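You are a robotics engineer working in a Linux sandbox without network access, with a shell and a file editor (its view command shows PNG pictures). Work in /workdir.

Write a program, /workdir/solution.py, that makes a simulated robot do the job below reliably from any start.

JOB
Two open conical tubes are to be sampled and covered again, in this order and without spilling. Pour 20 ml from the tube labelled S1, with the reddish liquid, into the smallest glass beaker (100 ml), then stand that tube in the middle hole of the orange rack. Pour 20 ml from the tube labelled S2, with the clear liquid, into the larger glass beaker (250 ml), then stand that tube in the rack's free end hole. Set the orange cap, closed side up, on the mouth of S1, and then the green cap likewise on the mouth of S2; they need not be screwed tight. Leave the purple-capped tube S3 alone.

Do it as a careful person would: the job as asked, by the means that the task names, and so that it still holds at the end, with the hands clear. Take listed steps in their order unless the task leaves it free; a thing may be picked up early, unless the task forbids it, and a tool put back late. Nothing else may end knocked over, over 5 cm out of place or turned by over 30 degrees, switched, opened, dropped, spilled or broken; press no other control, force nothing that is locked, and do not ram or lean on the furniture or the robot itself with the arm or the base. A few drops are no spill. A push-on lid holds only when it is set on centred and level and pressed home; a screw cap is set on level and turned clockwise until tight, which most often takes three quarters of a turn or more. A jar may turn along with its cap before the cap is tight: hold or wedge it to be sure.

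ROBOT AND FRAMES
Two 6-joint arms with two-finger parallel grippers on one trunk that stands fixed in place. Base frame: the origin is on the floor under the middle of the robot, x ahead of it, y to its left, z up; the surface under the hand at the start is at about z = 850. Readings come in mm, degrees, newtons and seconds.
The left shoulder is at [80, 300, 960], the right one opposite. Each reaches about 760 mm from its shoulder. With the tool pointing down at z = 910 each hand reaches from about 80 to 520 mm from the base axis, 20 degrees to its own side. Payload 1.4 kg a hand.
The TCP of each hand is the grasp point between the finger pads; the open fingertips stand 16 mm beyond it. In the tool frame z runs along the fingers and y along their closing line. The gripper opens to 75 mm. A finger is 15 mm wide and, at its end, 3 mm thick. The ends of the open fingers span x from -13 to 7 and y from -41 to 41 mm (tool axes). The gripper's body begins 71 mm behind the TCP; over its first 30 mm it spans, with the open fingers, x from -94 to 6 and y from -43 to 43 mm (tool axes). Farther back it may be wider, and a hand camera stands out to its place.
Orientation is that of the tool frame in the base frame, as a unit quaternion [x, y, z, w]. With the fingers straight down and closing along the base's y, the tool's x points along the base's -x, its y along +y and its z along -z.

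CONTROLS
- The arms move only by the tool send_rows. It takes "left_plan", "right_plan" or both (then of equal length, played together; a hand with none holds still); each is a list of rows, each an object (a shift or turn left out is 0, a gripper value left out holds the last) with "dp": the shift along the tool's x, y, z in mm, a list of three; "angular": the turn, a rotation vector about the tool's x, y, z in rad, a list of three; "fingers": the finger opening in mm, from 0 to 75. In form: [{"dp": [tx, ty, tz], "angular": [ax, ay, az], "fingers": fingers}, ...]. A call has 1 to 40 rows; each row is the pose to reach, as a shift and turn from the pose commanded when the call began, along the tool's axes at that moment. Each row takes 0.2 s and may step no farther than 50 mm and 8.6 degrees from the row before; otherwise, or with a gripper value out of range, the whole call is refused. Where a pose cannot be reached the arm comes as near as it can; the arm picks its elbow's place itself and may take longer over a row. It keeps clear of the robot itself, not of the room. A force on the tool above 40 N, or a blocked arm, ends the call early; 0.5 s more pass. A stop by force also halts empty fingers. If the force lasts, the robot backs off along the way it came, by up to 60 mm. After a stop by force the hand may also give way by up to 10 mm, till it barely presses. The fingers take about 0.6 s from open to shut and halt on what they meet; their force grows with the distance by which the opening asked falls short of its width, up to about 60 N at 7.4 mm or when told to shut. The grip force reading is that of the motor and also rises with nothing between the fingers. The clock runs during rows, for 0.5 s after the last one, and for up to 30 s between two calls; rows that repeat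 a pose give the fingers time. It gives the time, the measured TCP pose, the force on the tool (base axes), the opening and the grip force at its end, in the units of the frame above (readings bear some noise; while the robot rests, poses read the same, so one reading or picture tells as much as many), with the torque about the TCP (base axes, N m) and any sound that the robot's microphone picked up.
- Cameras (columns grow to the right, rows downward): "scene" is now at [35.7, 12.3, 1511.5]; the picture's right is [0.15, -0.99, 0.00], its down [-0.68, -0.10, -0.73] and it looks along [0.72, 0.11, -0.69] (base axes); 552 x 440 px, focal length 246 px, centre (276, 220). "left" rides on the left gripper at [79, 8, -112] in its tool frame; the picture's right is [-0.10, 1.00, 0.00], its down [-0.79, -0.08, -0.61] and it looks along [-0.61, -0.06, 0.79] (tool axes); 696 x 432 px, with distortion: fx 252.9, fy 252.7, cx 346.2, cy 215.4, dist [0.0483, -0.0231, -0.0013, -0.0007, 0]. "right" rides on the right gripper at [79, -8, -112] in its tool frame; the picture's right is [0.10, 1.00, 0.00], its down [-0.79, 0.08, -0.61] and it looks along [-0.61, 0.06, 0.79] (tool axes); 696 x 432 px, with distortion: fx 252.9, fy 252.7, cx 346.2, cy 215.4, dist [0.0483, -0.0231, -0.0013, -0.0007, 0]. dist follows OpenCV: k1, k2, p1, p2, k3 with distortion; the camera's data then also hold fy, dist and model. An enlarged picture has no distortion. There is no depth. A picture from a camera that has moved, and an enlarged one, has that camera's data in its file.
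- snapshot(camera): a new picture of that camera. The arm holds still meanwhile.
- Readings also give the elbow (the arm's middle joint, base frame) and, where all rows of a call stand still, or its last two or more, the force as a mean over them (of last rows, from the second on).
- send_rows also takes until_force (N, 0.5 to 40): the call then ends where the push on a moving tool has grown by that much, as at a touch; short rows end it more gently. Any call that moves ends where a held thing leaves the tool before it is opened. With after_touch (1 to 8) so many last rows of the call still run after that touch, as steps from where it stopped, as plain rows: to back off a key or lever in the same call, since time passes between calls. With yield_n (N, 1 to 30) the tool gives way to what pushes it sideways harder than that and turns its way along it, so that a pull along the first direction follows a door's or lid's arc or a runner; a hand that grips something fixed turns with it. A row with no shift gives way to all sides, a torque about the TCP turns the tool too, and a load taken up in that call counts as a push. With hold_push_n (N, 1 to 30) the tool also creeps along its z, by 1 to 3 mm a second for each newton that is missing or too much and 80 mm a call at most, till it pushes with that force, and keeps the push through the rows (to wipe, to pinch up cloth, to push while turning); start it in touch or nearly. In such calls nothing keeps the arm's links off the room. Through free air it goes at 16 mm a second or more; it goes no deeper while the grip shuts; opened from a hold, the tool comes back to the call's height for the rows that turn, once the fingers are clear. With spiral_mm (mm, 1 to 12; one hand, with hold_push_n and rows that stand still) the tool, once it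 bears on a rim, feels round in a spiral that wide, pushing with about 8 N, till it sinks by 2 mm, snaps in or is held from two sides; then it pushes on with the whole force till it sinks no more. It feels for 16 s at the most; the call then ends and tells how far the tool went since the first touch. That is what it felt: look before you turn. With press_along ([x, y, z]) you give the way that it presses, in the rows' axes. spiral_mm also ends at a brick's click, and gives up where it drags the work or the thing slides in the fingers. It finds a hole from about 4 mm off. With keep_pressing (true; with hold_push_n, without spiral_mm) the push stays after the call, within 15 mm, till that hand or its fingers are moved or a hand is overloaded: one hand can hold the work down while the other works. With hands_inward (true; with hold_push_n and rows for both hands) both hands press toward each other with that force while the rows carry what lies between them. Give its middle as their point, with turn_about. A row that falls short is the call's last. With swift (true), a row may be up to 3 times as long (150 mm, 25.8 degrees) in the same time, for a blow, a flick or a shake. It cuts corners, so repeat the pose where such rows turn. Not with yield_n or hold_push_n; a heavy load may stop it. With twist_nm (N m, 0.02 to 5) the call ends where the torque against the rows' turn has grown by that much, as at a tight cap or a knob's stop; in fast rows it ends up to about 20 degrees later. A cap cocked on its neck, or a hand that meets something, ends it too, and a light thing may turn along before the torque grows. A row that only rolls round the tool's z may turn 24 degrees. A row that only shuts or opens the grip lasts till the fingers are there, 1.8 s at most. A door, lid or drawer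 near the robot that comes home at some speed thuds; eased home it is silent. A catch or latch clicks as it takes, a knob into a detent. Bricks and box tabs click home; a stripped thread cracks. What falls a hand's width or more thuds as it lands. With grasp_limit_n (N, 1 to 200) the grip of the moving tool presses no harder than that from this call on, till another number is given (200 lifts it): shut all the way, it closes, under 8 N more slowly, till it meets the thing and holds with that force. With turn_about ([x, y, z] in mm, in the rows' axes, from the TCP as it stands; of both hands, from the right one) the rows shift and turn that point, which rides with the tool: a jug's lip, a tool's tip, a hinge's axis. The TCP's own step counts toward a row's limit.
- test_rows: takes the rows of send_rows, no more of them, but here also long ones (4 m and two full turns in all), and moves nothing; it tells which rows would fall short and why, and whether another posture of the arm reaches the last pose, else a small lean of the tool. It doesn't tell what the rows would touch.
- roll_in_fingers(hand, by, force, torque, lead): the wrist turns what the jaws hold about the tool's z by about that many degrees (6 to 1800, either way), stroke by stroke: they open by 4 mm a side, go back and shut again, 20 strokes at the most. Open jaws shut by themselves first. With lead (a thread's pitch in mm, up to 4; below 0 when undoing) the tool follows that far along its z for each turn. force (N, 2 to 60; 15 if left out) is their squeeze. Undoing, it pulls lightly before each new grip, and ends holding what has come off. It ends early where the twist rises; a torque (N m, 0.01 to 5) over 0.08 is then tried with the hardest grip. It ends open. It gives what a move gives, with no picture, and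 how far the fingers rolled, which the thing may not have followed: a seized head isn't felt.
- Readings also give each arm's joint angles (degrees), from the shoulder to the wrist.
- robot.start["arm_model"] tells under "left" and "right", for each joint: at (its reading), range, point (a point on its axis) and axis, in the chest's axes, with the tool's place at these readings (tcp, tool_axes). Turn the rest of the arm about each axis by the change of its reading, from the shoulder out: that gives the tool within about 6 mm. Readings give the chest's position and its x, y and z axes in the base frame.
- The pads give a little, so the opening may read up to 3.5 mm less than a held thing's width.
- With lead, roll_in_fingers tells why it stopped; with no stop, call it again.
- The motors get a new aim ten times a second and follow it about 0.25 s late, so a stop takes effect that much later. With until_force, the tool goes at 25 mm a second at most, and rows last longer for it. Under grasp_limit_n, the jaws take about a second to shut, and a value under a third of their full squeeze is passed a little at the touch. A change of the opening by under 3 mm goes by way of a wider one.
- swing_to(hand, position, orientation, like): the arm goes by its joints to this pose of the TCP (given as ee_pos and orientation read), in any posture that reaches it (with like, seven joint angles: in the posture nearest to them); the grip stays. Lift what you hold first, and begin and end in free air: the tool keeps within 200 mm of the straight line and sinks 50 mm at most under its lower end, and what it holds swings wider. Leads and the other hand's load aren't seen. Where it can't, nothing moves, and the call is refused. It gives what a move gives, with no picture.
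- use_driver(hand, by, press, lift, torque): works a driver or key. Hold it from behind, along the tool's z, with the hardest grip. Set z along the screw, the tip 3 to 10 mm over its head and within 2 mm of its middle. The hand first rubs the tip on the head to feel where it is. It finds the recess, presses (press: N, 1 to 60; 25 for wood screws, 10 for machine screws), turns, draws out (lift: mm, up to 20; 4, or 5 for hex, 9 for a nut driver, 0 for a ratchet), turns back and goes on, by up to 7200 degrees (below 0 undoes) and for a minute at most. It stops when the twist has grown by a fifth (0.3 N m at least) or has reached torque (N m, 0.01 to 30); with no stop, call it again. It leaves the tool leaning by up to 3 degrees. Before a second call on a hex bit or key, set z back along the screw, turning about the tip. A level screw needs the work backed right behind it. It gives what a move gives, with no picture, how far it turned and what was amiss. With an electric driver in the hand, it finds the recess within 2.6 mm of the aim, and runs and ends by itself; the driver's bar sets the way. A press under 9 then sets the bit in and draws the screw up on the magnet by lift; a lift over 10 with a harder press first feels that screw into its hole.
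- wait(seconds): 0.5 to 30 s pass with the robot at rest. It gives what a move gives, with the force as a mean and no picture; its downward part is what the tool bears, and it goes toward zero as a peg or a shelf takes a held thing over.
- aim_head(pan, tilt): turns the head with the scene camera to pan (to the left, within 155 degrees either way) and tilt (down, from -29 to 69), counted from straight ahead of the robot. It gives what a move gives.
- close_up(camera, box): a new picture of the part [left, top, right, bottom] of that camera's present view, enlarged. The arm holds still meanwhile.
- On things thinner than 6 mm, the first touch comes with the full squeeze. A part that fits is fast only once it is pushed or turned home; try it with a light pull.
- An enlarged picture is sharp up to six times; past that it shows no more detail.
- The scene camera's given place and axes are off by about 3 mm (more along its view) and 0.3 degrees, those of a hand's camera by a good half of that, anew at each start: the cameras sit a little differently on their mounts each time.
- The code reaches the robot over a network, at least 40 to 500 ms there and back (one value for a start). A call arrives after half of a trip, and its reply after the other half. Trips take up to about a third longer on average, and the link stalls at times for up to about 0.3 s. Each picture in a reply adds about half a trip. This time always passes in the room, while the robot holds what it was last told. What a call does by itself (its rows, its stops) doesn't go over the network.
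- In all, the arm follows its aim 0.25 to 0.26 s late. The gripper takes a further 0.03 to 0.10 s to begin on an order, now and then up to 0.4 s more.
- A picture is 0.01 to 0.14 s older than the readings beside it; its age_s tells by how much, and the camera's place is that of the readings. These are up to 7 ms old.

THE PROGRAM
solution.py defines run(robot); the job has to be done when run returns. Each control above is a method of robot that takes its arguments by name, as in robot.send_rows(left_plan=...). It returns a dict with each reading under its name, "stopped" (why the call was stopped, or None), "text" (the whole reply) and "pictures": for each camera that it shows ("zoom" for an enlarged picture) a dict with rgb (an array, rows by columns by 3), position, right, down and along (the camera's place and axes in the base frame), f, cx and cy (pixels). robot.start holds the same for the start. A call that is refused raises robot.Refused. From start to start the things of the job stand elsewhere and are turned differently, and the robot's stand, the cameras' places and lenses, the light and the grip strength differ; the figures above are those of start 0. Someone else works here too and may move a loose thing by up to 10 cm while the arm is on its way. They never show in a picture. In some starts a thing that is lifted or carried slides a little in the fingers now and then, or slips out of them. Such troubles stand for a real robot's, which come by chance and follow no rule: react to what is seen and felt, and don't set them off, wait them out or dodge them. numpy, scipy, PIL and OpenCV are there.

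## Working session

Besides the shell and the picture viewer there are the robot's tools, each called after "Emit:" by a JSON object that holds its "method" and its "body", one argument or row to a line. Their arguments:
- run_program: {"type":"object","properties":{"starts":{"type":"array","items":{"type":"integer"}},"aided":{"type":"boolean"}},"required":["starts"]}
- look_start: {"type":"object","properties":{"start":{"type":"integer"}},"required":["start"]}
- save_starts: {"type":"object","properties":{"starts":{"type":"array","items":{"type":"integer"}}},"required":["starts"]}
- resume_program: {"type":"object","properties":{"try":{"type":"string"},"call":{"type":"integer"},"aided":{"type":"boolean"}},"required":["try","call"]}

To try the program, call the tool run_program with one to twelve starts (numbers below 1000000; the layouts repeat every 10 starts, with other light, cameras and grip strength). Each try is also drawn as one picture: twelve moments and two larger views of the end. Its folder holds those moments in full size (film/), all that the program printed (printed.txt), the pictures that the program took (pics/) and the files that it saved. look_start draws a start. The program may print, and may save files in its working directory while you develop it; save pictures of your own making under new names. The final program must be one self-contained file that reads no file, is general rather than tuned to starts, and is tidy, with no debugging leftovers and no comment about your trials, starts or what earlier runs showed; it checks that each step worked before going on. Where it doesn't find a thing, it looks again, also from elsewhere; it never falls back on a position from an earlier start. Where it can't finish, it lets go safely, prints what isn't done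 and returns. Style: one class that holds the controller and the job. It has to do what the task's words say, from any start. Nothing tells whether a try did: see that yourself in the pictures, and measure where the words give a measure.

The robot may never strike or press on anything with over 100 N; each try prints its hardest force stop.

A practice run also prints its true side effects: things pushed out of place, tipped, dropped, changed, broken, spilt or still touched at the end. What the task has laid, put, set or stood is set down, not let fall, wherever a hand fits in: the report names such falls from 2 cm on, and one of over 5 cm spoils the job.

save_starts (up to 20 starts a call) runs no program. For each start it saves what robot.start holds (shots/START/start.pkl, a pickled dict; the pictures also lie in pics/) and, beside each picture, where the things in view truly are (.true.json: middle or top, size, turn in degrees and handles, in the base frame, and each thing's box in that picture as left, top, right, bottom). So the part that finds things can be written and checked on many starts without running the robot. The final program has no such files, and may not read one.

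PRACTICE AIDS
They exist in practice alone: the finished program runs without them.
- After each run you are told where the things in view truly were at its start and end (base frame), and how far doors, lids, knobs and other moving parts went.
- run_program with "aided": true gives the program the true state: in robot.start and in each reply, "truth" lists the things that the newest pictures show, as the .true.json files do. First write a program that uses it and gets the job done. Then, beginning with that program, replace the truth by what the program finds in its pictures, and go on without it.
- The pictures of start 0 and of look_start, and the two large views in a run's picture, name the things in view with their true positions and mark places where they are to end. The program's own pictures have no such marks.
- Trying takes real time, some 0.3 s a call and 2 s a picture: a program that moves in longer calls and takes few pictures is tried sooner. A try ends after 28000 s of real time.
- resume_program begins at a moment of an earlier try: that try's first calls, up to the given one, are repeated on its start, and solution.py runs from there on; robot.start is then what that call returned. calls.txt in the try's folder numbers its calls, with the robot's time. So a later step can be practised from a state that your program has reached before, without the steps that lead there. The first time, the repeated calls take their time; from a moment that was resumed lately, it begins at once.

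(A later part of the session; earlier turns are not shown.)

```bash
cd /workdir && cat dev/p5_job.py
```

```text
    # ------------------------------------------------------------ picking up

    def pick_up(self, name):
        """Takes a thing from the bench and gives the hand that has it."""
        grip, doubted = TUBE_GRIP if name in HOLES else CAP_GRIP, np.full(3, np.inf)
        for _ in range(6):
            self.survey(name)
            point = place(self.loose[name])
            plans = {hand: self.plan_reach(hand, point, grip.hold, grip.opening, [name]) for hand in SIDE}
            hand = max(SIDE, key=lambda hand: min(plans[hand][0], 8) + 0.02 * SIDE[hand] * point[1])
            worth, tool = plans[hand]
            if worth < -2:
                raise Trouble(f"there is no room to take {name}")
            sure, doubted = np.linalg.norm(point - doubted) < 3, point
            tool = self.close_in(hand, name, grip, tool, sure)
            if tool is not None and self.take(hand, name, grip, tool):
                return hand
            self.park(hand)
        raise Trouble(f"{name} could not be picked up")

    def close_in(self, hand, name, grip, tool, sure):
        """Brings the open fingers down round a thing, guided by their camera. Gives the pose aimed at.

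        Gives None if the thing is no longer seen there, unless the head's camera has made sure of it.
        """
        peek = self.plan_peek(hand, place(self.loose[name]) * [1, 1, 0] + BENCH * Z, yaw_of(tool))
        self.move(hand, raised(peek), fingers=grip.opening)
        self.move(hand, peek, 20)
        view = self.spot(hand, name, tool @ grip.hold, SHIFT, 12, 0.6)
        if view:
            tool = view.found @ inverse(grip.hold)
            self.seen[name].append(view)
        elif not sure:
            return None
        self.move(hand, raised(tool, grip.travel), 20)
        for height in grip.looks:
            self.move(hand, shifted(tool, height * Z), 14)
            view = self.spot(hand, name, tool @ grip.hold, SHIFT, 5, 0.5)
            if view:
                tool = view.found @ inverse(grip.hold)
            elif not sure:
                return None
        self.move(hand, tool, 6)
        self.settle(hand, tool)
        return tool

    def take(self, hand, name, grip, tool):
        """Shuts the fingers on a thing and lifts it. Tells whether it was between them."""
        arm = self.arms[hand]
        arm.hold = inverse(self.tool(hand)) @ pose(place(tool @ grip.hold), upright(self.tool(hand) @ grip.hold)[:3, :3])
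        arm.hold[1, 3], arm.grip = 0, grip
        self.set_fingers(hand, 0, grasp_limit_n=grip.force)
        self.set_fingers(hand, None)
        if not self.holds(hand, name):
            self.set_fingers(hand, grip.opening)
            return False
        arm.load = name
        if name in self.loose:
            arm.origin = place(self.loose.pop(name))
        self.move(hand, shifted(self.tool(hand), 12 * Z), 3)
        self.rise(hand, 12)
        return True

    def let_go(self, hand):
        self.arms[hand].load = None
        self.set_fingers(hand, 56)
        self.rise(hand, 10)

    def put_back(self, hand):
        """Stands what a hand holds where it was taken from."""
        arm = self.arms[hand]
        worth, tool = self.plan_reach(hand, arm.origin, arm.hold, 56, [])
        if worth < -2:
            raise Trouble(f"there is no room to put {arm.load} back")
        self.move(hand, raised(tool, arm.grip.travel), 20)
        self.move(hand, shifted(tool, 15 * Z), 12)
        self.move(hand, tool, 3)
        self.let_go(hand)
        self.park(hand)

    def check_hold(self, hand):
        """Sees how the tube now sits in the fingers; one that has slid too far is put back, to be taken anew.

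        The hand's camera has it before the bare bench at two leans, and the head's camera sees it from the side.
        Gives the hand's pictures, each with the tube's pose as found.
        """
        arm, side, views = self.arms[hand], SIDE[hand], []
        aside, mount = place(self.rack)[1] + 335 * side, self.mount(hand, arm.errors)
        self.rise(hand)
        for camera, y, z, yaw, pitch in ((hand, aside, TRAVEL, 0, 54), (hand, aside, TRAVEL - 35, 0, 75),
                                         ("scene", 0.75 * aside, TRAVEL, -20 * side, 56)):
            self.move(hand, pose((400, y, z), heading(yaw, pitch)), 20)
            tube = self.tool(hand) @ arm.hold
            views.append(self.look(camera, extent(TUBE_ENDS, tube), 0.3))
        swing, plain = fit_swing(views.pop(), tube)
        hold, score = fit_foot([SimpleNamespace(**{**vars(view), "frame": mount}) for view in views], arm.hold @ swing)
        if min(score, plain) < 0.4:
            raise Trouble(f"{arm.load} is not to be made out between the fingers")
        arm.hold = hold
        if change(TUBE_GRIP.hold, hold) > 14:
            self.put_back(hand)
            raise Slipped("the tube keeps sliding in the fingers")
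        for view in views:
            view.found = view.frame @ inverse(mount) @ hold
        return views

    def has_slid(self, hand):
        """Tells from one picture whether the tube is plainly no longer where the fingers had it."""
        tube = self.tool(hand) @ self.arms[hand].hold
        views = [self.look(hand, extent(TUBE_ENDS, tube), 0.3)]
        found, score = fit_foot(views, tube)
        return score > 0.6 and abs(to_step(inverse(tube) @ found) @ sight_ways(views[0], tube)[0]) > 2

    # ------------------------------------------------------------ pouring

    def tip(self, hand, way, start, stop, step):
        tilts = np.linspace(start, stop, 2 + int(abs(stop - start) / step))[1:]
        self.follow(hand, pouring_poses(self.arms[hand].hold, *way, tilts))

    def lean_over(self, hand, beaker, way):
        """Brings the tube, tipped short of running, over a beaker that is seen to be there. Gives the way of pouring."""
        arm, doubted = self.arms[hand], np.full(3, np.inf)
        for _ in range(5):
            fresh, sure = way is None, False
            if fresh:
                self.park(hand)
                self.survey(beaker)
                worth, way = self.plan_pour(hand, arm.load, beaker, arm.hold)
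                if worth < -12:
                    raise Trouble(f"there is no room to pour into the {beaker}")
                sure, doubted = np.linalg.norm(place(self.loose[beaker]) - doubted) < 3, place(self.loose[beaker])
            self.move(hand, pouring_poses(arm.hold, *way, [0])[0], 20)
            self.tip(hand, way, 0, READY_TILT, 4)
            foot = pose(way[0] * [1, 1, 0] + BENCH * Z)
            view = self.spot(hand, beaker, foot, SLIDE, 12 if fresh else 4, 0.15)
            if view and fresh:
                return way[0] + place(view.found) - place(foot), *way[1:]
            if view or sure:
                return way
            self.tip(hand, way, READY_TILT, 0, 4)
            way = None
        raise Trouble(f"the {beaker} does not stay in place")

    def pour(self, hand, way, brim, end):
        """Tips the tube slowly past its brim to the tilt end and lets it run out. Gives the tilt reached."""
        self.tip(hand, way, READY_TILT, brim - 3, 2)
        self.tip(hand, way, brim - 3, end, 0.4)
        self.reading = self.robot.wait(seconds=2.5)
        reached = lean(self.tool(hand) @ self.arms[hand].hold)
        self.tip(hand, way, end, 0, 4)
        return reached

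    def volume(self, name, views, least, most):
        """The ml that pictures show in a tube, counted as if its bore went down to its foot."""
        level, plain = liquid_level(views, name == "S1", least / ML_PER_MM, most / ML_PER_MM)
        if plain < 0.15:
            raise Trouble(f"the level in {name} is not to be read")
        return level * ML_PER_MM

    def dispense(self, hand, beaker):
        """Pours most of the dose, reads the level, and pours the rest with what that has shown of the tube's brim."""
        arm = self.arms[hand]
        name, way, bias, doubt = arm.load, None, 0, False
        volume = self.volume(name, self.seen[name], 12 if name in self.full else 30, 55)
        goal = self.full.setdefault(name, volume) - DOSE
        self.check_hold(hand)
        for _ in range(12):
            missing, hold, brim = volume - goal, arm.hold, brim_tilt(volume) + bias
            if missing < 1.6:
                print(f"{DOSE - missing:.1f} ml of {name} are in the {beaker}.")
                return
            way = self.lean_over(hand, beaker, way)
            doubt = not doubt and self.has_slid(hand)
            if doubt:
                self.tip(hand, way, READY_TILT, 0, 4)
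                self.check_hold(hand)
            else:
                portion = missing - 6 if missing > 10 else missing
                reached = self.pour(hand, way, brim, brim + max(portion / ML_PER_DEGREE, CLING))
                before, volume = volume, self.volume(name, self.check_hold(hand), 11, volume + 1)
            if change(hold, arm.hold) > 4:
                way, doubt = None, False
            elif not doubt:
                bias = reached - brim_tilt(volume) - (0 if before - volume > 1 else CLING - 0.5)
        raise Trouble(f"too little runs out of {name}")

    # ------------------------------------------------------------ setting down, watched by both hands

    def rack_views(self, around):
        """Enlarged pictures from both hands, with the cameras' poses taken from the rack; None if it has moved."""
        views = {}
        for hand in SIDE:
            wide = self.look(hand)
            fit = fit_rack(wide, self.rack, [6, 6, 3, 0.7, 0.7, 1.5], 14)
            if not fit or np.linalg.norm(place(fit.frame) - place(self.rack)) > 12:
                return None
            views[hand] = self.look(hand, around)
            views[hand].frame = self.rack @ inverse(fit.frame) @ wide.frame
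        return views

    def opening(self, name, tube):
        """Where a tube enters its hole or, once it stands there, where its mouth is."""
        return carry(tube, (TUBE_HEIGHT if name in self.racked else RACK_TOP - RACK_FLOOR) * Z)

    def see_load(self, hand, name):
        """How far the load's foot is from the opening for the tube name; None if something is not where it should be."""
        arm, tube = self.arms[hand], self.hole(name)
        shape = SHAPES[arm.load]
        views = self.rack_views(np.vstack([extent(shape, self.tool(hand) @ arm.hold), carry(tube, 45 * Z)]))
        if not views:
            return None
        own = views[hand].frame @ inverse(self.mount(hand, arm.errors))
        frame, score = fit_held(views.values(), shape, own @ arm.hold)
        if name in self.racked:
            tube, plain = home_in(views.values(), TUBE_TOP, tube, SLIDE, 4)
            score = min(score, plain)
        if score < 0.3:
            return None
        arm.hold = inverse(own) @ frame
        return place(frame) - self.opening(name, tube)

    def tool_for(self, hand, point, entry=np.eye(4)):
        """The tool's pose, facing as it does now, that has its load upright on a point, or so much off that."""
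        hold = self.arms[hand].hold
        return pose(point, upright(self.tool(hand) @ hold)[:3, :3]) @ entry @ inverse(hold)

    def line_up(self, hand, name, depth):
        """Brings the load over the opening for the tube name, facing so that there is room to go some depth lower.

        Gives the opening's place, or None if something is not where it should be.
        """
        arm, other = self.arms[hand], OTHER[hand]
        goal, entry = self.opening(name, self.hole(name)), arm.grip.entry
        worth, tool = self.plan_reach(hand, goal - depth * Z, arm.hold, 56, [name], entry, -SIDE[hand] * np.arange(-20, 41, 5.0))
        if worth < -2:
            raise Trouble(f"there is no room to set {arm.load} down")
        self.move(hand, raised(tool, arm.grip.travel), 20)
        self.move(other, self.plan_watch(other, goal, yaw_of(tool) + 90 * SIDE[hand]), fingers=75)
        for look, height in enumerate((16, 0, 0, 0, 0)):
            tool = self.tool_for(hand, goal + height * Z, entry)
            if look < 2:
                self.move(hand, tool, 8)
            if look > 0:
                self.settle(hand, tool, place(arm.hold), 0.55)
            miss = self.see_load(hand, name)
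            if miss is None:
                return None
            goal = place(self.tool(hand) @ arm.hold) - miss
            off = place(self.tool_for(hand, goal, entry) @ arm.hold) - goal - miss
            if look > 0 and np.linalg.norm(off[:2]) < 0.6 + 0.15 * look:
                break
        return goal

    def height_over(self, hand, point):
        return place(self.tool(hand) @ self.arms[hand].hold)[2] - point[2]

    def lower_tube(self, hand, name):
        """Lowers a tube into its hole, to the floor or as far as the fingertips allow. Tells whether it went in."""
        arm = self.arms[hand]

        def depth():
            return min(RACK_TOP - RACK_FLOOR + 1, carry(inverse(arm.hold), FINGERTIP)[2] - 1.5)

        hole = self.line_up(hand, name, depth() - 3)
        if hole is None:
            return False
        self.dip(hand, place(arm.hold), self.height_over(hand, hole) + 8)
        if self.height_over(hand, hole) > -2.5:
            return False
        self.move(hand, self.tool_for(hand, hole - depth() * Z), 5)
        return self.height_over(hand, hole) < 5 - depth()

    def lower_cap(self, hand, name):
        """Hooks a cap over a tube's rim and levels it. Tells whether it is seen to have gone on."""
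        for _ in range(4):
            mouth = self.line_up(hand, name, 3)
            if mouth is None:
                return False
            self.dip(hand, place(self.arms[hand].hold), self.height_over(hand, mouth) + 2)
            self.move(hand, self.tool_for(hand, mouth - 5 * Z), 1, 1.5)
            miss = self.see_load(hand, name)
            if self.height_over(hand, mouth) < -1 if miss is None else miss[2] < -0.7:
                return True
            self.rise(hand, 5)
        return False

    def withdraw(self, hand):
        self.rise(hand, 8)
        self.park(OTHER[hand])
        self.park(hand)

    def inspect(self, name, shape, frame):
        """Sees with both hands how a thing that has been let go sits at a tube's hole. Gives its pose, or None."""
        for hand in SIDE:
            self.move(hand, self.plan_watch(hand, place(frame), -45 * SIDE[hand]), 20, fingers=75)
        views = self.rack_views(np.vstack([extent(shape, frame), carry(self.hole(name), 45 * Z)]))
        for hand in SIDE:
            self.park(hand)
        found, score = home_in(views.values(), shape, frame, FREE, 4) if views else (None, 0)
        return found if score > 0.3 else None

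    def stand_in_rack(self, hand, name):
        for _ in range(5):
            self.survey()
            if self.lower_tube(hand, name):
                break
            self.withdraw(hand)
            self.check_hold(hand)
        else:
            raise Trouble(f"{name} does not go into the rack")
        self.let_go(hand)
        self.racked.add(name)
        self.withdraw(hand)
        self.find_rack()
        if self.inspect(name, TUBE_TOP, self.hole(name)) is None:
            raise Trouble(f"{name} is not seen standing in the rack")

    def cover(self, hand, name):
        cap = self.arms[hand].load
        for _ in range(5):
            if not self.lower_cap(hand, name):
                self.withdraw(hand)
                self.survey()
                continue
            self.let_go(hand)
            self.withdraw(hand)
            self.find_rack()
            mouth = self.opening(name, self.hole(name))
            found = self.inspect(name, SHAPES[cap], pose(mouth - 4 * Z))
            if found is None:
                raise Slipped(f"the {cap} does not stay on {name}")
            miss = place(found) - mouth
            if np.linalg.norm(miss[:2]) < 4.5 and miss[2] < -1.5 and lean(found) < 8:
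                self.capped[cap] = name
                return
            _, tool = self.plan_reach(hand, place(found), CAP_GRIP.hold, CAP_GRIP.opening, [name])
            self.move(hand, raised(tool, CAP_GRIP.travel), fingers=CAP_GRIP.opening)
            self.move(hand, tool, 5)
            self.settle(hand, tool)
            if not self.take(hand, cap, CAP_GRIP, tool):
                break
        raise Trouble(f"the {cap} does not go onto {name}")

    # ------------------------------------------------------------ the job

    def get_ready(self):
        for hand in SIDE:
            self.move(hand, shifted(self.tool(hand), 70 * Z))
            self.move(hand, pose((345, 340 * SIDE[hand], TRAVEL), heading(0, 56)))
        self.reading = self.robot.aim_head(pan=0, tilt=48)
        self.find_rack()
        for hand in SIDE:
            self.calibrate(hand)

    def with_load(self, name, action, target):
        """Does something with a thing in the hand, which is picked up first, and again if it slips away."""
        for left in (3, 2, 1, 0):
            try:
                return action(next((hand for hand in SIDE if self.arms[hand].load == name), None) or self.pick_up(name), target)
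            except Slipped:
                if not left:
                    raise
                for hand in SIDE:
                    self.park(hand)

    def give_up(self):
        """Puts back what a hand still holds, and takes the hands out of the way."""
        for hand, arm in self.arms.items():
            try:
                self.park(hand)
                if arm.load:
                    self.put_back(hand)
            except (Trouble, self.robot.Refused) as trouble:
                print(f"The {hand} hand stays where it is: {trouble}.")

    def run(self):
        steps = [("pour 20 ml from S1 into the small beaker", "S1", self.dispense, "small beaker"),
                 ("stand S1 in the middle hole", "S1", self.stand_in_rack, "S1"),
                 ("pour 20 ml from S2 into the large beaker", "S2", self.dispense, "large beaker"),
                 ("stand S2 in the free end hole", "S2", self.stand_in_rack, "S2"),
                 ("set the orange cap on S1", "orange cap", self.cover, "S1"),
                 ("set the green cap on S2", "green cap", self.cover, "S2")]
        try:
            self.get_ready()
            while steps:
                self.with_load(*steps[0][1:])
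                steps.pop(0)
            print("Both tubes are sampled, in the rack and covered.")
        except (Trouble, self.robot.Refused) as trouble:
            self.give_up()
            print(f"Stopped: {trouble}. Not done: {'; '.join(step[0] for step in steps)}.")


def run(robot):
    Job(robot).run()
```

```bash
cd /workdir && cat dev/p2c_glass.py dev/p2b_plan.py
```

```text
# ---------------------------------------------------------------- finding round things

TUBE_RADIUS, TUBE_HEIGHT, BORE, CONE_TOP = 14.0, 113.0, 13.2, 16.6
CAP_RADIUS, CAP_HEIGHT = 17.4, 11.6

# Ways in which a thing's pose is searched: shifts in mm and turns in degrees, in its own axes.
SLIDE, SHIFT, FREE = np.eye(6)[:2], np.eye(6)[:3], np.eye(6)[:5]


def arc(eye, radius, height, first, last, count, up):
    """Points, tangents and outward directions on a ring, between two angles counted from the eye's side."""
    angles = np.arctan2(eye[1], eye[0]) + np.radians(np.linspace(first, last, count))
    out = np.column_stack([np.cos(angles), np.sin(angles), np.zeros(count)])
    return radius * out + height * Z, np.cross(Z, out), np.tile(up * Z, (count, 1))


def sides(eye, radius, low, high, count):
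    """The same for the two lines along which a cylinder turns away from the eye."""
    spread = np.degrees(np.arccos(min(1, radius / np.hypot(eye[0], eye[1]))))
    feet = np.repeat(arc(eye, radius, 0, -spread, spread, 2, 0)[0], count, 0)
    return feet + np.tile(np.linspace(low, high, count), 2)[:, None] * Z, np.tile(Z, (2 * count, 1)), unit(feet)


def end_arc(eye, radius, height, count, up):
    """The half of a cylinder's upper (up is 1) or lower (-1) edge that lies on its outline."""
    return arc(eye, radius, height, *((100, 260) if up * (eye[2] - height) > 0 else (-80, 80)), count, up)


def cylinder(eye, radius, height, count):
    """The outline of a cylinder, with about count points on each of its four parts."""
    return joined([end_arc(eye, radius, height, count, 1), end_arc(eye, radius, 0, count, -1),
                   sides(eye, radius, 1, height - 1, int(np.clip(count * height / (3 * radius), 4, count)))])


def plastic_contrast(inside, _on, outside):
    return ((inside - outside) @ np.array([[-1, 0], [0, -1.6], [1, 1]], np.float32)).max(-1) / 0.08


def glass_contrast(inside, on, outside):
    return (np.minimum(inside, outside) - on).mean(-1) / 0.04


def redness(colours):
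    return colours[..., 0] - colours[..., 1]


def tube_shape(red):
    def body(colours):
        return redness(colours) > 0.3 if red else (redness(colours) < 0.1) & (colours[..., 2] - colours[..., 0] > 0.05)

    def edges(eye):
        return joined([cylinder(eye, TUBE_RADIUS, TUBE_HEIGHT, 18), arc(eye, BORE, CONE_TOP, -70, 70, 14 * red, -1)])

    return SimpleNamespace(radius=TUBE_RADIUS, height=TUBE_HEIGHT, contrast=plastic_contrast, edges=edges,
                           body=body, body_heights=(20, 28))


def cap_shape(tint):
    tint = np.array(tint, np.float32)
    return SimpleNamespace(radius=CAP_RADIUS, height=CAP_HEIGHT, body_heights=(6, 11), body=lambda colours: colours @ tint > 0.45,
                           contrast=lambda inside, _on, outside: (inside - outside) @ tint / 0.5,
                           edges=lambda eye: cylinder(eye, CAP_RADIUS, CAP_HEIGHT, 22))


def beaker_shape(radius, height):
    return SimpleNamespace(radius=radius + 1, height=height, contrast=glass_contrast, body_heights=(1.1 * height, 1.3 * height),
                           body=lambda colours: (np.ptp(colours, axis=-1) < 0.2) & (colours[..., 1] > -0.6),
                           edges=lambda eye: arc(eye, radius, height, -115, 115, 50, 1))


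SHAPES = {"S1": tube_shape(True), "S2": tube_shape(False),
          "small beaker": beaker_shape(26.4, 70.5), "large beaker": beaker_shape(36.4, 95.5),
          "orange cap": cap_shape((1.2, -0.6, -0.6)), "green cap": cap_shape((-1, 1, 0))}
PURPLE_CAP = cap_shape((0, -1, 1))

# What is plain to see of a tube in the rack, and of one between the fingers.
TUBE_TOP = SimpleNamespace(radius=TUBE_RADIUS, height=TUBE_HEIGHT, contrast=plastic_contrast,
                           edges=lambda eye: sides(eye, TUBE_RADIUS, 60, TUBE_HEIGHT - 6, 24))
TUBE_ENDS = SimpleNamespace(radius=TUBE_RADIUS, height=TUBE_HEIGHT, contrast=plastic_contrast, edges=lambda eye: joined([
    sides(eye, TUBE_RADIUS, 1, 15, 16), sides(eye, TUBE_RADIUS, 19, 42, 10), sides(eye, BORE, 19, 42, 10),
    end_arc(eye, TUBE_RADIUS, 0, 20, -1), end_arc(eye, BORE, CONE_TOP, 8, -1), end_arc(eye, TUBE_RADIUS, TUBE_HEIGHT, 8, 1)]))
TUBE_ENDS.lacks = SimpleNamespace(contrast=plastic_contrast, edges=lambda eye: sides(eye, TUBE_RADIUS, -15, -6, 8))


def extent(shape, frame):
    return carry(frame, box((-shape.radius, -shape.radius, 0), (shape.radius, shape.radius, shape.height)))


def match(view, shape, frames, mm):
    """For each pose of a shape, how well the picture bears it out to within some mm, up to 1."""
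    eye = carry(inverse(frames[len(frames) // 2]), place(view.frame))
    blur = round(float(np.clip(max(mm, 0.25) * view.focal[0] / np.linalg.norm(eye), 0.9, 8)), 1)
    points, tangents, outward = shape.edges(eye)
    pixels, ahead, beyond = (project(view, carry(frames, points + 0.1 * way)) for way in (0, tangents, outward))
    normals = unit(ahead - pixels)[..., ::-1] * [1, -1]
    normals *= np.sign((normals * (beyond - pixels)).sum(-1, keepdims=True)) * 1.5 * blur
    evidence = np.tanh(shape.contrast(*(sample(blurred(view, blur), pixels + k * normals) for k in (-1, 0, 1))))
    against = match(view, shape.lacks, frames, mm) if hasattr(shape, "lacks") else 0
    return (np.maximum(evidence, -0.3) * in_view(view, pixels)).mean(-1) - 0.4 * against


def home_in(views, shape, frame, ways, reach):
    """Searches round a pose along some ways (steps of about 1 mm), coarsely first. Gives the best pose and its match."""
    step = max(reach / {2: 12, 3: 6}.get(len(ways), 2), 0.4)
    while True:
        offsets = np.arange(-round(reach / step), round(reach / step) + 1) * step
        frames = frame @ from_step(np.stack(np.meshgrid(*[offsets] * len(ways)), -1).reshape(-1, len(ways)) @ ways)
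        scores = np.mean([match(view, shape, frames, 0.6 * step) for view in views], 0)
        frame = frames[scores.argmax()]
        if step < 0.1:
            return frame, scores.max()
        reach, step = (1.4 if len(ways) < 4 else 0.8) * step, (0.5 if len(ways) < 4 else 0.8) * step


def fit_held(views, shape, frame):
    """The same for a thing between the fingers, where it may have slid or swung about their closing line."""
    swing = np.array([-np.radians(0.6 * shape.height), 0, 0, 0, 1, 0])
    moved, _ = home_in(views, shape, frame, np.array([0.6 * FREE[0], FREE[2], swing]), 14)
    stayed, moved = (home_in(views, shape, guess, np.vstack([FREE[:3], 0.4 * FREE[3], swing]), 2) for guess in (frame, moved))
    return moved if moved[1] > stayed[1] + 0.02 else stayed


def sight_ways(view, tube):
    """Ways of shifting a tube as a camera sees its foot: along the tube, along the line of sight, and across both."""
    sight = unit(carry(inverse(tube), place(view.frame)) - 10 * Z)
    across = unit(np.cross(sight, Z))
    return np.array([np.cross(sight, across), sight, across]) @ SHIFT


def fit_foot(views, tube):
    """The pose of a tube, turned as given, that pictures from one camera show between the fingers, and its match."""
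    ways = sight_ways(views[0], tube)
    tube, _ = home_in(views, TUBE_ENDS, tube, ways[:2] * [[1], [0.7]], 18)
    return home_in(views, TUBE_ENDS, tube, ways * [[0.5], [1.4], [0.5]], 4)


def fit_swing(view, tube):
    """How a picture from aside shows a tube to have swung about its y, the fingers' closing line, and its match."""
    ways = np.vstack([sight_ways(view, tube)[[0, 2]], 0.7 * FREE[4]])
    found, score = home_in([view], TUBE_ENDS, tube, ways, 16)
    return pose(rotation=(inverse(tube) @ found)[:3, :3]), score


def search(view, shape, taken):
    """The best place for a shape standing on the bench, of those that are not taken, and its match."""
    spots = np.mgrid[slice(*WORK_AREA[:, 0], 4), slice(*WORK_AREA[:, 1], 4), BENCH:BENCH + 1].reshape(3, -1).T
    spots = spots[in_view(view, project(view, spots + 0.7 * shape.height * Z), 10) & ~taken(spots)]
    if not len(spots):
        return pose(), 0.0
    spots = spots[np.argsort(np.linalg.norm(place(view.frame) - spots, axis=1))]
    away = place(view.frame) - spots
    frames = pose(spots, turn(Z, np.degrees(np.arctan2(away[:, 1], away[:, 0]))))
    body = np.vstack([arc(X, 0.9 * shape.radius, z, -40, 40, 5, 0)[0] for z in shape.body_heights])
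    coloured = 0.25 + 0.75 * shape.body(sample(blurred(view, 1), project(view, carry(frames, body)))).mean(-1)
    scores = coloured * np.concatenate([match(view, shape, part, 2) for part in np.array_split(frames, 1 + len(frames) // 1000)])
    best = [(*home_in([view], shape, pose(spots[i]), SLIDE, 4), coloured[i]) for i in np.argsort(scores)[-6:]]
    return max(((frame, score * colour) for frame, score, colour in best), key=lambda found: found[1])


def liquid_level(views, red, low, high):
    """The height on a tube's axis of the liquid's surface, and how plain it is. Each view has the tube's pose as found.

    The edge of the surface is an oval: in clear liquid it is darker within, in red liquid it is redder below.
    """
    def contrast(inside, _on, outside):
        if red:
            return (np.maximum(redness(inside), 0.05) - np.maximum(redness(outside), 0.05)) / 0.12
        return (outside - inside)[..., 1] / 0.12

    levels, scores = np.arange(low, high, 0.1), 0
    for view in views:
        out = turn(Z, np.arange(0, 360, 5)) @ X
        out -= np.outer(out @ view.found[2, :3] / view.found[2, 2], Z)
        edges = BORE * out, np.roll(out, 1, 0) - np.roll(out, -1, 0), 0 * out + Z if red else out
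        oval = SimpleNamespace(edges=lambda _eye: edges, contrast=contrast)
        scores += match(view, oval, view.found @ pose(levels[:, None] * Z), 0.5) / len(views)
    return levels[scores.argmax()], scores.max()


# ---------------------------------------------------------------- room for the arm

CLEAR, GRIP_HEIGHT = BENCH + 143, 72.0
TRAVEL = CLEAR + GRIP_HEIGHT
FINGERTIP = np.array([7.0, 0, 16])


def raised(tool, height=TRAVEL):
    return shifted(tool, (height - place(tool)[..., 2:]) * Z)


def hand_balls(hand, opening):
    """Balls (x, y, z, radius, in the tool frame) that cover the fingers, the gripper and its camera."""
    balls = [(x, y, -80, 10) for x in np.linspace(-86, -2, 6) for y in np.linspace(-33, 33, 5)]
    balls += [(-44, 0, z, 31) for z in (-105, -135)] + [(-84, 0, -102, 16), (79, 8 * SIDE[hand], -112, 19)]
    balls += [(x, 6 * SIDE[hand], -122, 12) for x in (0, 20, 40, 58)]
    for s in (-1, 1):
        for z, thick in ((13, 2), (2, 3.5), (-10, 6), (-23, 8.5), (-36, 11), (-50, 13), (-64, 13)):
            far = -78 if z < -55 else -8 + 0.65 * (z - 16) + thick / 2
            balls += [(x, s * (opening / 2 + thick + (16 - z) / 25), z, thick + 1)
                      for x in np.linspace(far, 7 - thick, 2 + int(-far / 14))]
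    return np.array(balls, float)


def tube_balls():
    return np.array([(0, 0, z, TUBE_RADIUS + 1) for z in np.linspace(8, TUBE_HEIGHT - 7, 9)])


def arm_balls(hand, tools, q):
    """Middles and radii of balls that cover the wrist and the forearm."""
    wrist = place(tools) - tools[..., :3, :3] @ TCP_FROM_WRIST
    pan, upper, pitch = (np.radians(a)[..., None] for a in (q[..., 0], q[..., 1], q[..., 1:4].sum(-1) - 90))
    out = np.cos(pan) * X + np.sin(pan) * Y
    joint = wrist - WRIST * (np.cos(pitch) * out - np.sin(pitch) * Z)
    motor = wrist + 45 * (np.sin(pitch) * out + np.cos(pitch) * Z)
    elbow = arm_base(hand) + 20 * out + UPPER_ARM * (np.sin(upper) * out + np.cos(upper) * Z)
    middles = [wrist, motor, (wrist + joint) / 2] + [joint + share * (elbow - joint) for share in (0, 0.2, 0.4, 0.6)]
    return np.stack(middles, -2), np.array([40, 42, 45, 52, 50, 50, 50.0])


def gaps(points, posts, rack):
    """The distance from points to the nearest of the rack and some upright cylinders (x, y, radius, top)."""
    def outside(parts):
        return np.linalg.norm(np.maximum(parts, 0), axis=-1) + np.minimum(parts.max(-1), 0)

    local = (points - place(rack)) @ rack[:3, :3]
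    nearest = outside(np.abs(local) - [33, 110, RACK_TOP])
    for x, y, radius, top in posts:
        across = np.hypot(points[..., 0] - x, points[..., 1] - y) - radius
        nearest = np.minimum(nearest, outside(np.stack([across, points[..., 2] - top], -1)))
    return nearest


def held_at(pitch, point, height):
    """The pose in the tool frame of an upright thing whose axis passes a point of the fingers at some height."""
    return inverse(pose(height * Z - heading(0, pitch) @ point, heading(0, pitch)))


# How things are taken: the hold, the opening, the squeeze, the heights at which the hand looks again on its
# way down, and the height at which it carries them. entry is their pose over the opening that they are set in or on:
# a cap fits closely, so it comes with its near edge low, which hooks the tube and draws it into line.
TUBE_GRIP = SimpleNamespace(hold=held_at(28, (-3, 0, 0), GRIP_HEIGHT), opening=70, force=55, looks=(0,),
                            travel=TRAVEL, entry=pose(4 * Z))
CAP_GRIP = SimpleNamespace(hold=held_at(58, (4.9, 0, 17.3), 2.2), opening=64, force=15, looks=(25, 6),
                           travel=CLEAR + 20, entry=pose((-1.6, 0, 7), turn(Y, -10)))

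# Pouring. The liquid clings to the lip, so it only starts to run some way past the tilt at which it stops.
DOSE, ML_PER_MM, ML_PER_DEGREE, CLING = 20.0, np.pi * BORE ** 2 / 1000, 2.08, 1.4
READY_TILT = 56


def brim_tilt(volume):
    """The tilt at which a tube stops running with so many ml left in it."""
    return 92.9 - volume / ML_PER_DEGREE


def change(before, after):
    """How far, in mm, the ends of a tube have moved between two poses."""
    ends = [0 * Z, TUBE_HEIGHT * Z]
    return np.linalg.norm(carry(after, ends) - carry(before, ends), axis=1).max()


def pouring_poses(hold, spot, yaw, side, tilts):
    """Tool poses that tilt a held tube, with its lip over a spot and the fingers' heading at yaw.

    side is the direction round the tube, from its x, in which it is tipped. Below the tilt at which
    pouring can begin the tube is higher, so that upright it clears everything on the bench.
    """
    tilts = np.asarray(tilts, float)
    out = turn(Z, side) @ X
    tipped = turn(np.cross(Z, out), tilts)
    fingers = tipped @ hold[2, :3]
    tipped = turn(Z, yaw - np.degrees(np.arctan2(fingers[:, 1], fingers[:, 0]))) @ tipped
    rise = np.cos(np.radians(np.minimum(tilts / 66, 1) * 90)) ** 2 * (TRAVEL + TUBE_HEIGHT - GRIP_HEIGHT - spot[2])
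    lip = TUBE_RADIUS * out + TUBE_HEIGHT * Z
    flow = unit((tipped @ (out + Z)) * [1, 1, 0])
    return pose(spot + rise[:, None] * Z - 5 * flow - tipped @ lip, tipped) @ inverse(hold)


def stream_gap(hand, hold, side):
    """How near to the fingers the stream runs when a held tube is tipped to that side."""
    out = turn(Z, side) @ X
    down = np.sin(np.radians(78)) * out - np.cos(np.radians(78)) * Z
    stream = carry(hold, TUBE_RADIUS * out + TUBE_HEIGHT * Z + np.arange(0, 60, 3)[:, None] * down)
    balls = hand_balls(hand, 2 * TUBE_RADIUS)
    return (np.linalg.norm(stream[:, None] - balls[:, :3], axis=-1) - balls[:, 3]).min()
```

```bash
cd /workdir && cat dev/p3_arm.py dev/p4_plan.py
```

```text
class Trouble(Exception):
    """A step that did not work out."""


class Slipped(Trouble):
    """A thing is not, or no longer, where the hand should have brought it."""


class Job:
    def __init__(self, robot):
        self.robot, self.reading = robot, robot.start
        self.views = {name: make_view(picture) for name, picture in robot.start["pictures"].items()}
        self.arms = {hand: self.new_arm(hand) for hand in SIDE}
        self.rack = None
        self.loose = {}                 # name: pose, of what stands on the bench
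        self.racked = {"S3"}            # the tubes in the rack
        self.capped = {}                # cap: the tube that it is on
        self.seen = {}                  # name: the latest pictures of it from above
        self.full = {}                  # name: the ml in a tube before pouring

    # ------------------------------------------------------------ the arms' true poses

    def new_arm(self, hand):
        """What is known of an arm. errors: joint offsets, base shift, camera shift and camera turn."""
        q = self.joints(hand)
        read = pose(self.reading[hand + "_ee_pos"], Rotation.from_quat(self.reading[hand + "_orientation"]).as_matrix())
        return SimpleNamespace(start=q, aim=q, slack=np.zeros(6), lead=np.array([-FRICTION, FRICTION]), errors=np.zeros(15),
                               sightings=[], mount=inverse(read) @ self.views[hand].frame, load=None, hold=None, origin=None,
                               grip=TUBE_GRIP)

    def joints(self, hand):
        """The joint readings, made finer by the tool's position, which is read with more digits."""
        q = np.array(self.reading[hand + "_joint angles"], float)[[0, 1, 3, 4, 5, 6]]
        if hand == "left":
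            q = q * [-1, 1, 1, 1, -1, -1] + [0, 0, 0, 0, 180, 0]
        places = place(tool_pose(hand, q + 0.01 * np.eye(7, 6, -1)))
        slopes = (places[1:] - places[0]) / 0.01
        return q + slopes @ np.linalg.solve(slopes.T @ slopes + 4 * np.eye(3), self.reading[hand + "_ee_pos"] - places[0])

    def true_pose(self, hand, q, slack, errors):
        return shifted(tool_pose(hand, q + errors[:6] + sag(q) + slack), errors[6:9])

    def tool(self, hand):
        return self.true_pose(hand, self.joints(hand), self.arms[hand].slack, self.arms[hand].errors)

    def joints_for(self, hand, tool):
        """The joint readings at which the tool truly has this pose."""
        errors = self.arms[hand].errors
        q = joint_angles(hand, shifted(tool, -errors[6:9])) - errors[:6]
        return q - sag(q)

    def mount(self, hand, errors):
        return shifted(self.arms[hand].mount, errors[9:12]) @ from_step(np.r_[0, 0, 0, errors[12:]])

    def learn_arm(self, hand):
        """Fits the arm's errors to all that its camera has seen of the rack."""
        arm = self.arms[hand]
        q, slack, seen, root = (np.array(part) for part in zip(*arm.sightings))

        def misses(errors):
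            steps = to_step(inverse(self.true_pose(hand, q, slack, errors) @ self.mount(hand, errors) @ seen) @ self.rack)
            at_start = place(self.true_pose(hand, arm.start, 0, errors) - tool_pose(hand, arm.start))
            return np.r_[np.einsum("nij,ni->nj", root, steps).ravel(), errors[:6] / [0.7, 0.7, 0.7, 3, 2, 3],
                         at_start / [6, 6, 3], errors[9:12] / 1.7, errors[12:] / 0.2]

        for _ in range(4):
            miss = misses(arm.errors)
            slopes = np.column_stack([(misses(arm.errors + 1e-3 * axis) - miss) / 1e-3 for axis in np.eye(15)])
            arm.errors = arm.errors - np.linalg.lstsq(slopes, miss, rcond=None)[0]

    def sight_rack(self, hand):
        """Finds the rack in the hand's camera and learns from it where the hand truly is."""
        arm, view = self.arms[hand], self.look(hand)
        guess = self.rack if len(arm.sightings) > 1 else swivel_onto_rack(view, self.rack, 4 if arm.sightings else 9)
        fit = fit_rack(view, guess, [15, 15, 15, 4, 4, 4], 10)
        if fit and fit.share > 0.4:
            lever = np.eye(6)
            lever[:3, 3:] = np.radians(np.cross(np.eye(3), carry(inverse(fit.frame), place(view.frame))))
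            noise = inverse(fit.weight + 1e-4 * np.eye(6)) + lever @ np.diag([0.5] * 3 + [0.1] * 3) ** 2 @ lever.T
            arm.sightings.append((self.joints(hand), arm.slack, inverse(view.frame) @ fit.frame, np.linalg.cholesky(inverse(noise))))
            self.learn_arm(hand)

    def calibrate(self, hand):
        """Shows the rack to the hand's camera from six poses, and makes sure that it has stayed in place."""
        arm, side = self.arms[hand], SIDE[hand]
        for _ in range(3):
            rack, arm.sightings = self.rack, []
            for x, y, z, yaw, pitch, roll in ((-110, 130, 190, 0, 62, 0), (-70, 60, 190, -25, 66, -35),
                                              (-40, 100, 230, 0, 45, -70), (-130, 90, 190, 10, 30, 0),
                                              (-90, 130, 220, -10, 40, 65), (-90, 110, 210, 15, 45, 0)):
                point = place(rack) + [x, side * y, z]
                tool = pose(point, heading(self.bearing(hand, point) + side * yaw, pitch, side * roll))
                if self.reaches(hand, tool):
                    self.move(hand, tool)
                    self.sight_rack(hand)
            self.park(hand)
            self.find_rack()
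            if len(arm.sightings) >= 4 and np.linalg.norm(place(self.rack) - place(rack)) < 2:
                return
        raise Trouble(f"the {hand} hand's camera does not make out the rack")

    # ------------------------------------------------------------ moving

    def play(self, hand, aims, fingers=None, **options):
        """Sends the arm through these joint aims, one to a row."""
        arm = self.arms[hand]
        for first in range(0, len(aims), 40):
            part = np.array(aims[first:first + 40])
            steps = to_step(inverse(tool_pose(hand, arm.aim)) @ tool_pose(hand, part))
            rows = [{"dp": step[:3].tolist(), "angular": np.radians(step[3:]).tolist()} for step in steps]
            if fingers is not None:
                rows[0]["fingers"] = float(fingers)
            before = self.joints(hand)
            self.reading = self.robot.send_rows(**{hand + "_plan": rows}, **options)
            reversed_ = np.abs(np.diff([arm.aim, *part], axis=0)).sum(0) > np.abs(part[-1] - arm.aim) + 0.6
            arm.aim, q = part[-1], self.joints(hand)
            arm.slack = np.clip(np.where(reversed_, q - arm.aim, arm.slack + before - q), -BACKLASH, BACKLASH)
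            if self.reading["stopped"] or np.abs(q - arm.aim).max() > 6:
                arm.aim = q
                raise Trouble(f"the {hand} arm stopped short ({self.reading['stopped']})")
            if arm.load and not self.holds(hand, arm.load):
                lost, arm.load = arm.load, None
                raise Slipped(f"{lost} slips out of the fingers")

    def reaches(self, hand, tools):
        return joint_room(self.joints_for(hand, tools)).min() > 0

    def follow(self, hand, tools, fingers=None):
        """Moves the tool through true poses, with each joint's aim ahead by what its friction takes."""
        if not self.reaches(hand, tools):
            raise Trouble(f"a pose is out of the {hand} arm's reach")
        arm, now = self.arms[hand], self.joints(hand)
        aims, mark, way = [], self.joints_for(hand, self.tool(hand)), np.zeros(6)
        for q in self.joints_for(hand, tools):
            moving = np.abs(q - mark) > 0.07
            way, mark = np.where(moving, np.sign(q - mark), way), np.where(moving, q, mark)
            aims.append(np.where(way == 0, arm.aim, q + np.where(way > 0, arm.lead[1], arm.lead[0]) + way * BACKLASH))
        self.play(hand, aims + aims[-1:], fingers)
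        lead, moved = arm.aim - self.joints(hand), (self.joints(hand) - now) * way > 0.25
        for joint in np.flatnonzero(moved):
            known = arm.lead[int(way[joint] > 0)]
            known[joint] += 0.5 * np.clip(lead[joint] - known[joint], -0.3, 0.3)

    def move(self, hand, target, mm=30, degrees=6, fingers=None):
        self.follow(hand, between(self.tool(hand), target, mm, degrees), fingers)

    def slopes(self, hand, point):
        """How a point that rides with the tool moves for one degree of each joint."""
        places = carry(tool_pose(hand, self.joints(hand) + 0.01 * np.eye(7, 6, -1)), [point])[:, 0]
        return (places[1:] - places[0]) / 0.01

    def nudge(self, hand, change, rows=2):
        """Turns some joints a little; the others get aims at which their friction holds them still."""
        arm, q = self.arms[hand], self.joints(hand)
        (back, forth), lead = arm.lead, arm.aim - q
        lead = np.select([change > 0, change < 0], [np.maximum(lead, forth) + arm.slack + BACKLASH,
                                                    np.minimum(lead, back) + arm.slack - BACKLASH], (back + forth) / 2)
        self.play(hand, np.linspace(arm.aim, q + change + lead, rows)[1:].tolist() + [q + change + lead])

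    def settle(self, hand, target, point=(0, 0, 0), mm=1.0):
        """Brings a point that rides with the tool to where a target pose has it.

        The joints stick and slip, so as few as can do it take part: one each for sideways, up and ahead.
        """
        for attempt in range(10):
            miss, slopes = carry(target, point) - carry(self.tool(hand), point), self.slopes(hand, point)
            if np.linalg.norm(miss * [1, 1, 0.6]) < mm * (1 + attempt / 15):
                return
            for used in ([PAN, SHOULDER, PITCH], [ROLL, SHOULDER, PITCH]):
                turns = np.linalg.solve(slopes[used].T, miss)
                if abs(turns[0]) > 0.33:
                    break
            change = np.zeros(6)
            change[used] = np.clip(turns, -1.5, 1.5) * (np.abs(turns) * np.linalg.norm(slopes[used], axis=1) > 0.55 * mm)
            self.nudge(hand, change)

    def dip(self, hand, point, mm):
        """Lowers a point that rides with the tool by the shoulder alone, which keeps it on its line."""
        self.nudge(hand, np.eye(6)[SHOULDER] * mm / -self.slopes(hand, point)[SHOULDER, 2], 3 + int(mm / 2))

    def rise(self, hand, mm=15):
        """Straight up to the height at which hand and load clear everything."""
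        tool, height = self.tool(hand), self.arms[hand].grip.travel
        if place(tool)[2] < height - 18:
            self.move(hand, raised(tool, height), mm)

    def park(self, hand):
        self.rise(hand)
        self.move(hand, pose((345, 340 * SIDE[hand], TRAVEL), heading(0, 56)), 25 if self.arms[hand].load else 35)

    def set_fingers(self, hand, opening, **options):
        self.play(hand, [self.arms[hand].aim] * 4, opening, **options)

    def holds(self, hand, name):
        return abs(self.reading[hand + "_grip_width"] + 1 - 2 * SHAPES[name].radius) < 4

    # ------------------------------------------------------------ looking

    def look(self, camera, around=None, margin=0.2):
        """A picture with the camera's true pose; enlarged to the points in around, if there are any."""
        wide = self.views[camera]
        if camera in SIDE:
            wide.frame = self.tool(camera) @ self.mount(camera, self.arms[camera].errors)
        if around is None:
            view = self.views[camera] = make_view(self.robot.snapshot(camera=camera)["pictures"][camera])
        else:
            size, pixels = np.array(wide.rgb.shape[1::-1]), project(wide, around)
            half = size * np.clip((np.ptp(pixels, axis=0) / size).max() * (1 + margin), 1 / 6, 0.95) / 2
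            middle = np.clip((pixels.min(0) + pixels.max(0)) / 2, half, size - half)
            part = np.r_[middle - half, middle + half].round().astype(int).tolist()
            view = make_view(self.robot.close_up(camera=camera, box=part)["pictures"]["zoom"], wide.bench)
        if camera in SIDE:
            view.frame = wide.frame
        return view

    def find_rack(self):
        """Finds the rack with the head's camera. Its y points from the end with S3 to the other."""
        for pan in (None, 12, -12, 0):
            if pan is not None:
                self.reading = self.robot.aim_head(pan=pan, tilt=48)
            known = self.rack if pan is None else None
            guess = rough_rack(self.look("scene")) if known is None else known
            if guess is None:
                continue
            view = self.look("scene", carry(guess, box((-36, -110, 0), (36, 110, 120))))
            fit = fit_rack(view, guess, [15, 15, 0.01, 0.01, 0.01, 10], 25 if known is None else 8)
            if fit and fit.share > 0.4:
                ends = [fit.frame, fit.frame @ pose(rotation=turn(Z, 180))]
                cap = pose((0, HOLES["S3"], RACK_FLOOR + TUBE_HEIGHT - 9))
                self.rack = max(ends, key=lambda end: home_in([view], PURPLE_CAP, end @ cap, SLIDE, 8)[1])
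                return
        raise Trouble("the rack is not to be seen")

    def spot(self, camera, name, frame, ways=SLIDE, reach=12, plain=0.5):
        """A picture that shows a thing plainly near a pose, with its pose there as found; else None."""
        shape = SHAPES[name]
        view = self.look(camera, extent(shape, frame), 0.4)
        view.found, score = home_in([view], shape, frame, ways, reach)
        return view if score > plain else None

    def hunt(self, camera, views, name):
        """Searches pictures of the bench for a thing, takes a closer look and notes its place. Tells whether it is there."""
        def taken(spots):
            return gaps(spots + Z, self.posts([name]), self.rack) < SHAPES[name].radius - 6

        frame, score = max((search(view, SHAPES[name], taken) for view in views), key=lambda found: found[1])
        view = score > 0.25 and self.spot(camera, name, frame, plain=0.45)
        if view:
            self.loose[name], self.seen[name] = view.found, [view]
        return bool(view)

    def survey(self, needed=None):
        """Brings the places of all things up to date. For one that is needed now the hands' cameras search too."""
        self.find_rack()
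        views = [self.look("scene", box((345, y - 150, BENCH), (720, y + 150, BENCH + 80)), 0) for y in (-170, 0, 170)]
        away = [arm.load for arm in self.arms.values()] + [*self.racked, *self.capped]
        before, self.loose = self.loose, {}
        for name in (name for name in SHAPES if name not in away):
            if name in before and name != needed and max(
                    home_in([view], SHAPES[name], before[name], SLIDE, 4)[1] for view in views) > 0.65:
                self.loose[name] = before[name]
            elif not self.hunt("scene", views, name) and name in before and name != needed:
                self.loose[name] = before[name]
        for hand, y in [(hand, y) for y in (170, 270) for hand in SIDE]:
            if needed and needed not in self.loose:
                self.move(hand, pose((400, y * SIDE[hand], TRAVEL + 30), heading(-10 * SIDE[hand], 62)), 20)
                self.hunt(hand, [self.look(hand)], needed)
                self.park(hand)
        if needed and needed not in self.loose:
            raise Trouble(f"{needed} is not to be seen")

    # ------------------------------------------------------------ planning

    def hole(self, name):
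        """The pose of a tube that stands in its hole of the rack."""
        return self.rack @ pose((0, HOLES[name], RACK_FLOOR))

    def posts(self, skip=()):
        """The things as upright cylinders: x, y, radius and the height of the top."""
        return ([(*place(frame)[:2], SHAPES[name].radius + 0.5, BENCH + SHAPES[name].height)
                 for name, frame in self.loose.items() if name not in skip]
                + [(*place(self.hole(name))[:2], CAP_RADIUS, BENCH + 123) for name in self.racked if name not in skip])

    def room(self, hand, tools, opening, skip=(), hold=None):
        """For each pose, the least gap in mm between the arm, with the tube it holds, and the things."""
        q = self.joints_for(hand, tools)
        reach = joint_room(q)
        balls = hand_balls(hand, opening)
        if hold is not None:
            balls = np.vstack([balls, np.column_stack([carry(hold, tube_balls()[:, :3]), tube_balls()[:, 3]])])
        middles, radii = arm_balls(hand, tools, np.nan_to_num(q))
        points, radii = np.concatenate([carry(tools, balls[:, :3]), middles], -2), np.r_[balls[:, 3], radii]
        gap = (gaps(points, self.posts(skip), self.rack) - radii).min(-1)
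        return np.where(reach < 3, -100, np.minimum(gap, 4 * reach))

    def bearing(self, hand, point):
        away = point - arm_base(hand)
        return np.degrees(np.arctan2(away[1], away[0]))

    def plan_reach(self, hand, point, hold, opening, skip, entry=np.eye(4), offsets=np.arange(-60, 61, 5.0)):
        """The best way to face an upright thing at a point, coming from above: its worth and the tool's pose."""
        rises = pose(np.array([0, 0.2, 0.4, 0.7, 1])[:, None] * (CLEAR - point[2]) * Z, entry[:3, :3])
        tools = pose(point, turn(Z, self.bearing(hand, point) + offsets)) @ np.array([[np.eye(4)], *rises[:, None]]) @ inverse(hold)
        worth = np.minimum(self.room(hand, tools, opening, skip).min(0), 22) - 0.06 * np.abs(offsets)
        return worth.max(), tools[1, worth.argmax()]

    def plan_pour(self, hand, name, beaker, hold):
        """The best way to pour into a beaker: its worth, and the spot, yaw and side for pouring_poses."""
        rim = carry(self.loose[beaker], SHAPES[beaker].height * Z)
        tilts, offsets = np.array([0, 15, 30, 42, 52, 60, 66, 72, 78, 83, 88]), np.arange(-48, 49, 8.0)
        best = (-np.inf, None)
        for side in (-72, -64, -56, -48, 48, 56, 64, 72):
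            dry = stream_gap(hand, hold, side)
            for height in (20, 28, 38, 50):
                ways = [(rim + height * Z, self.bearing(hand, rim) + offset, side) for offset in offsets]
                tools = np.array([pouring_poses(hold, *way, tilts) for way in ways])
                room = np.minimum(self.room(hand, tools, 2 * TUBE_RADIUS, [name, beaker], hold).min(1),
                                  self.room(hand, tools, 2 * TUBE_RADIUS, [name], hold).min(1) + 8)
                worth = np.minimum(room, 18) - 0.04 * np.abs(offsets) - 0.15 * (height - 20) - 1.5 * max(0, 11 - dry)
                if worth.max() > best[0]:
                    best = worth.max(), ways[worth.argmax()]
        return best

    def plan_watch(self, hand, point, yaw):
        """A pose from which a free hand sees a point over the rack, heading as nearly as it can along yaw."""
        yaws = np.arange(-100, 101, 5.0)
        tools = pose(point * [1, 1, 0] + (BENCH + 205) * Z - turn(Z, yaws) @ (135 * X), heading(yaws, 50))
        worth = np.minimum(joint_room(self.joints_for(hand, tools)), 12) - 0.1 * np.abs(yaws - yaw)
        return tools[worth.argmax()]

    def plan_peek(self, hand, point, yaw):
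        """A steep pose just above a thing on the bench from which the hand sees it whole, heading nearly along yaw."""
        yaws, pitches = (part.ravel() for part in np.meshgrid(np.linspace(yaw, self.bearing(hand, point), 7), range(60, 35, -2)))
        tools = pose(point + 148 * Z - (20 + 5 * (60 - pitches[:, None])) * (turn(Z, yaws) @ X), heading(yaws, pitches))
        room = joint_room(self.joints_for(hand, np.array([tools, raised(tools)]))).min(0)
        return tools[(20 * np.minimum(room, 4) + pitches - 0.3 * np.abs(yaws - yaw)).argmax()]
```

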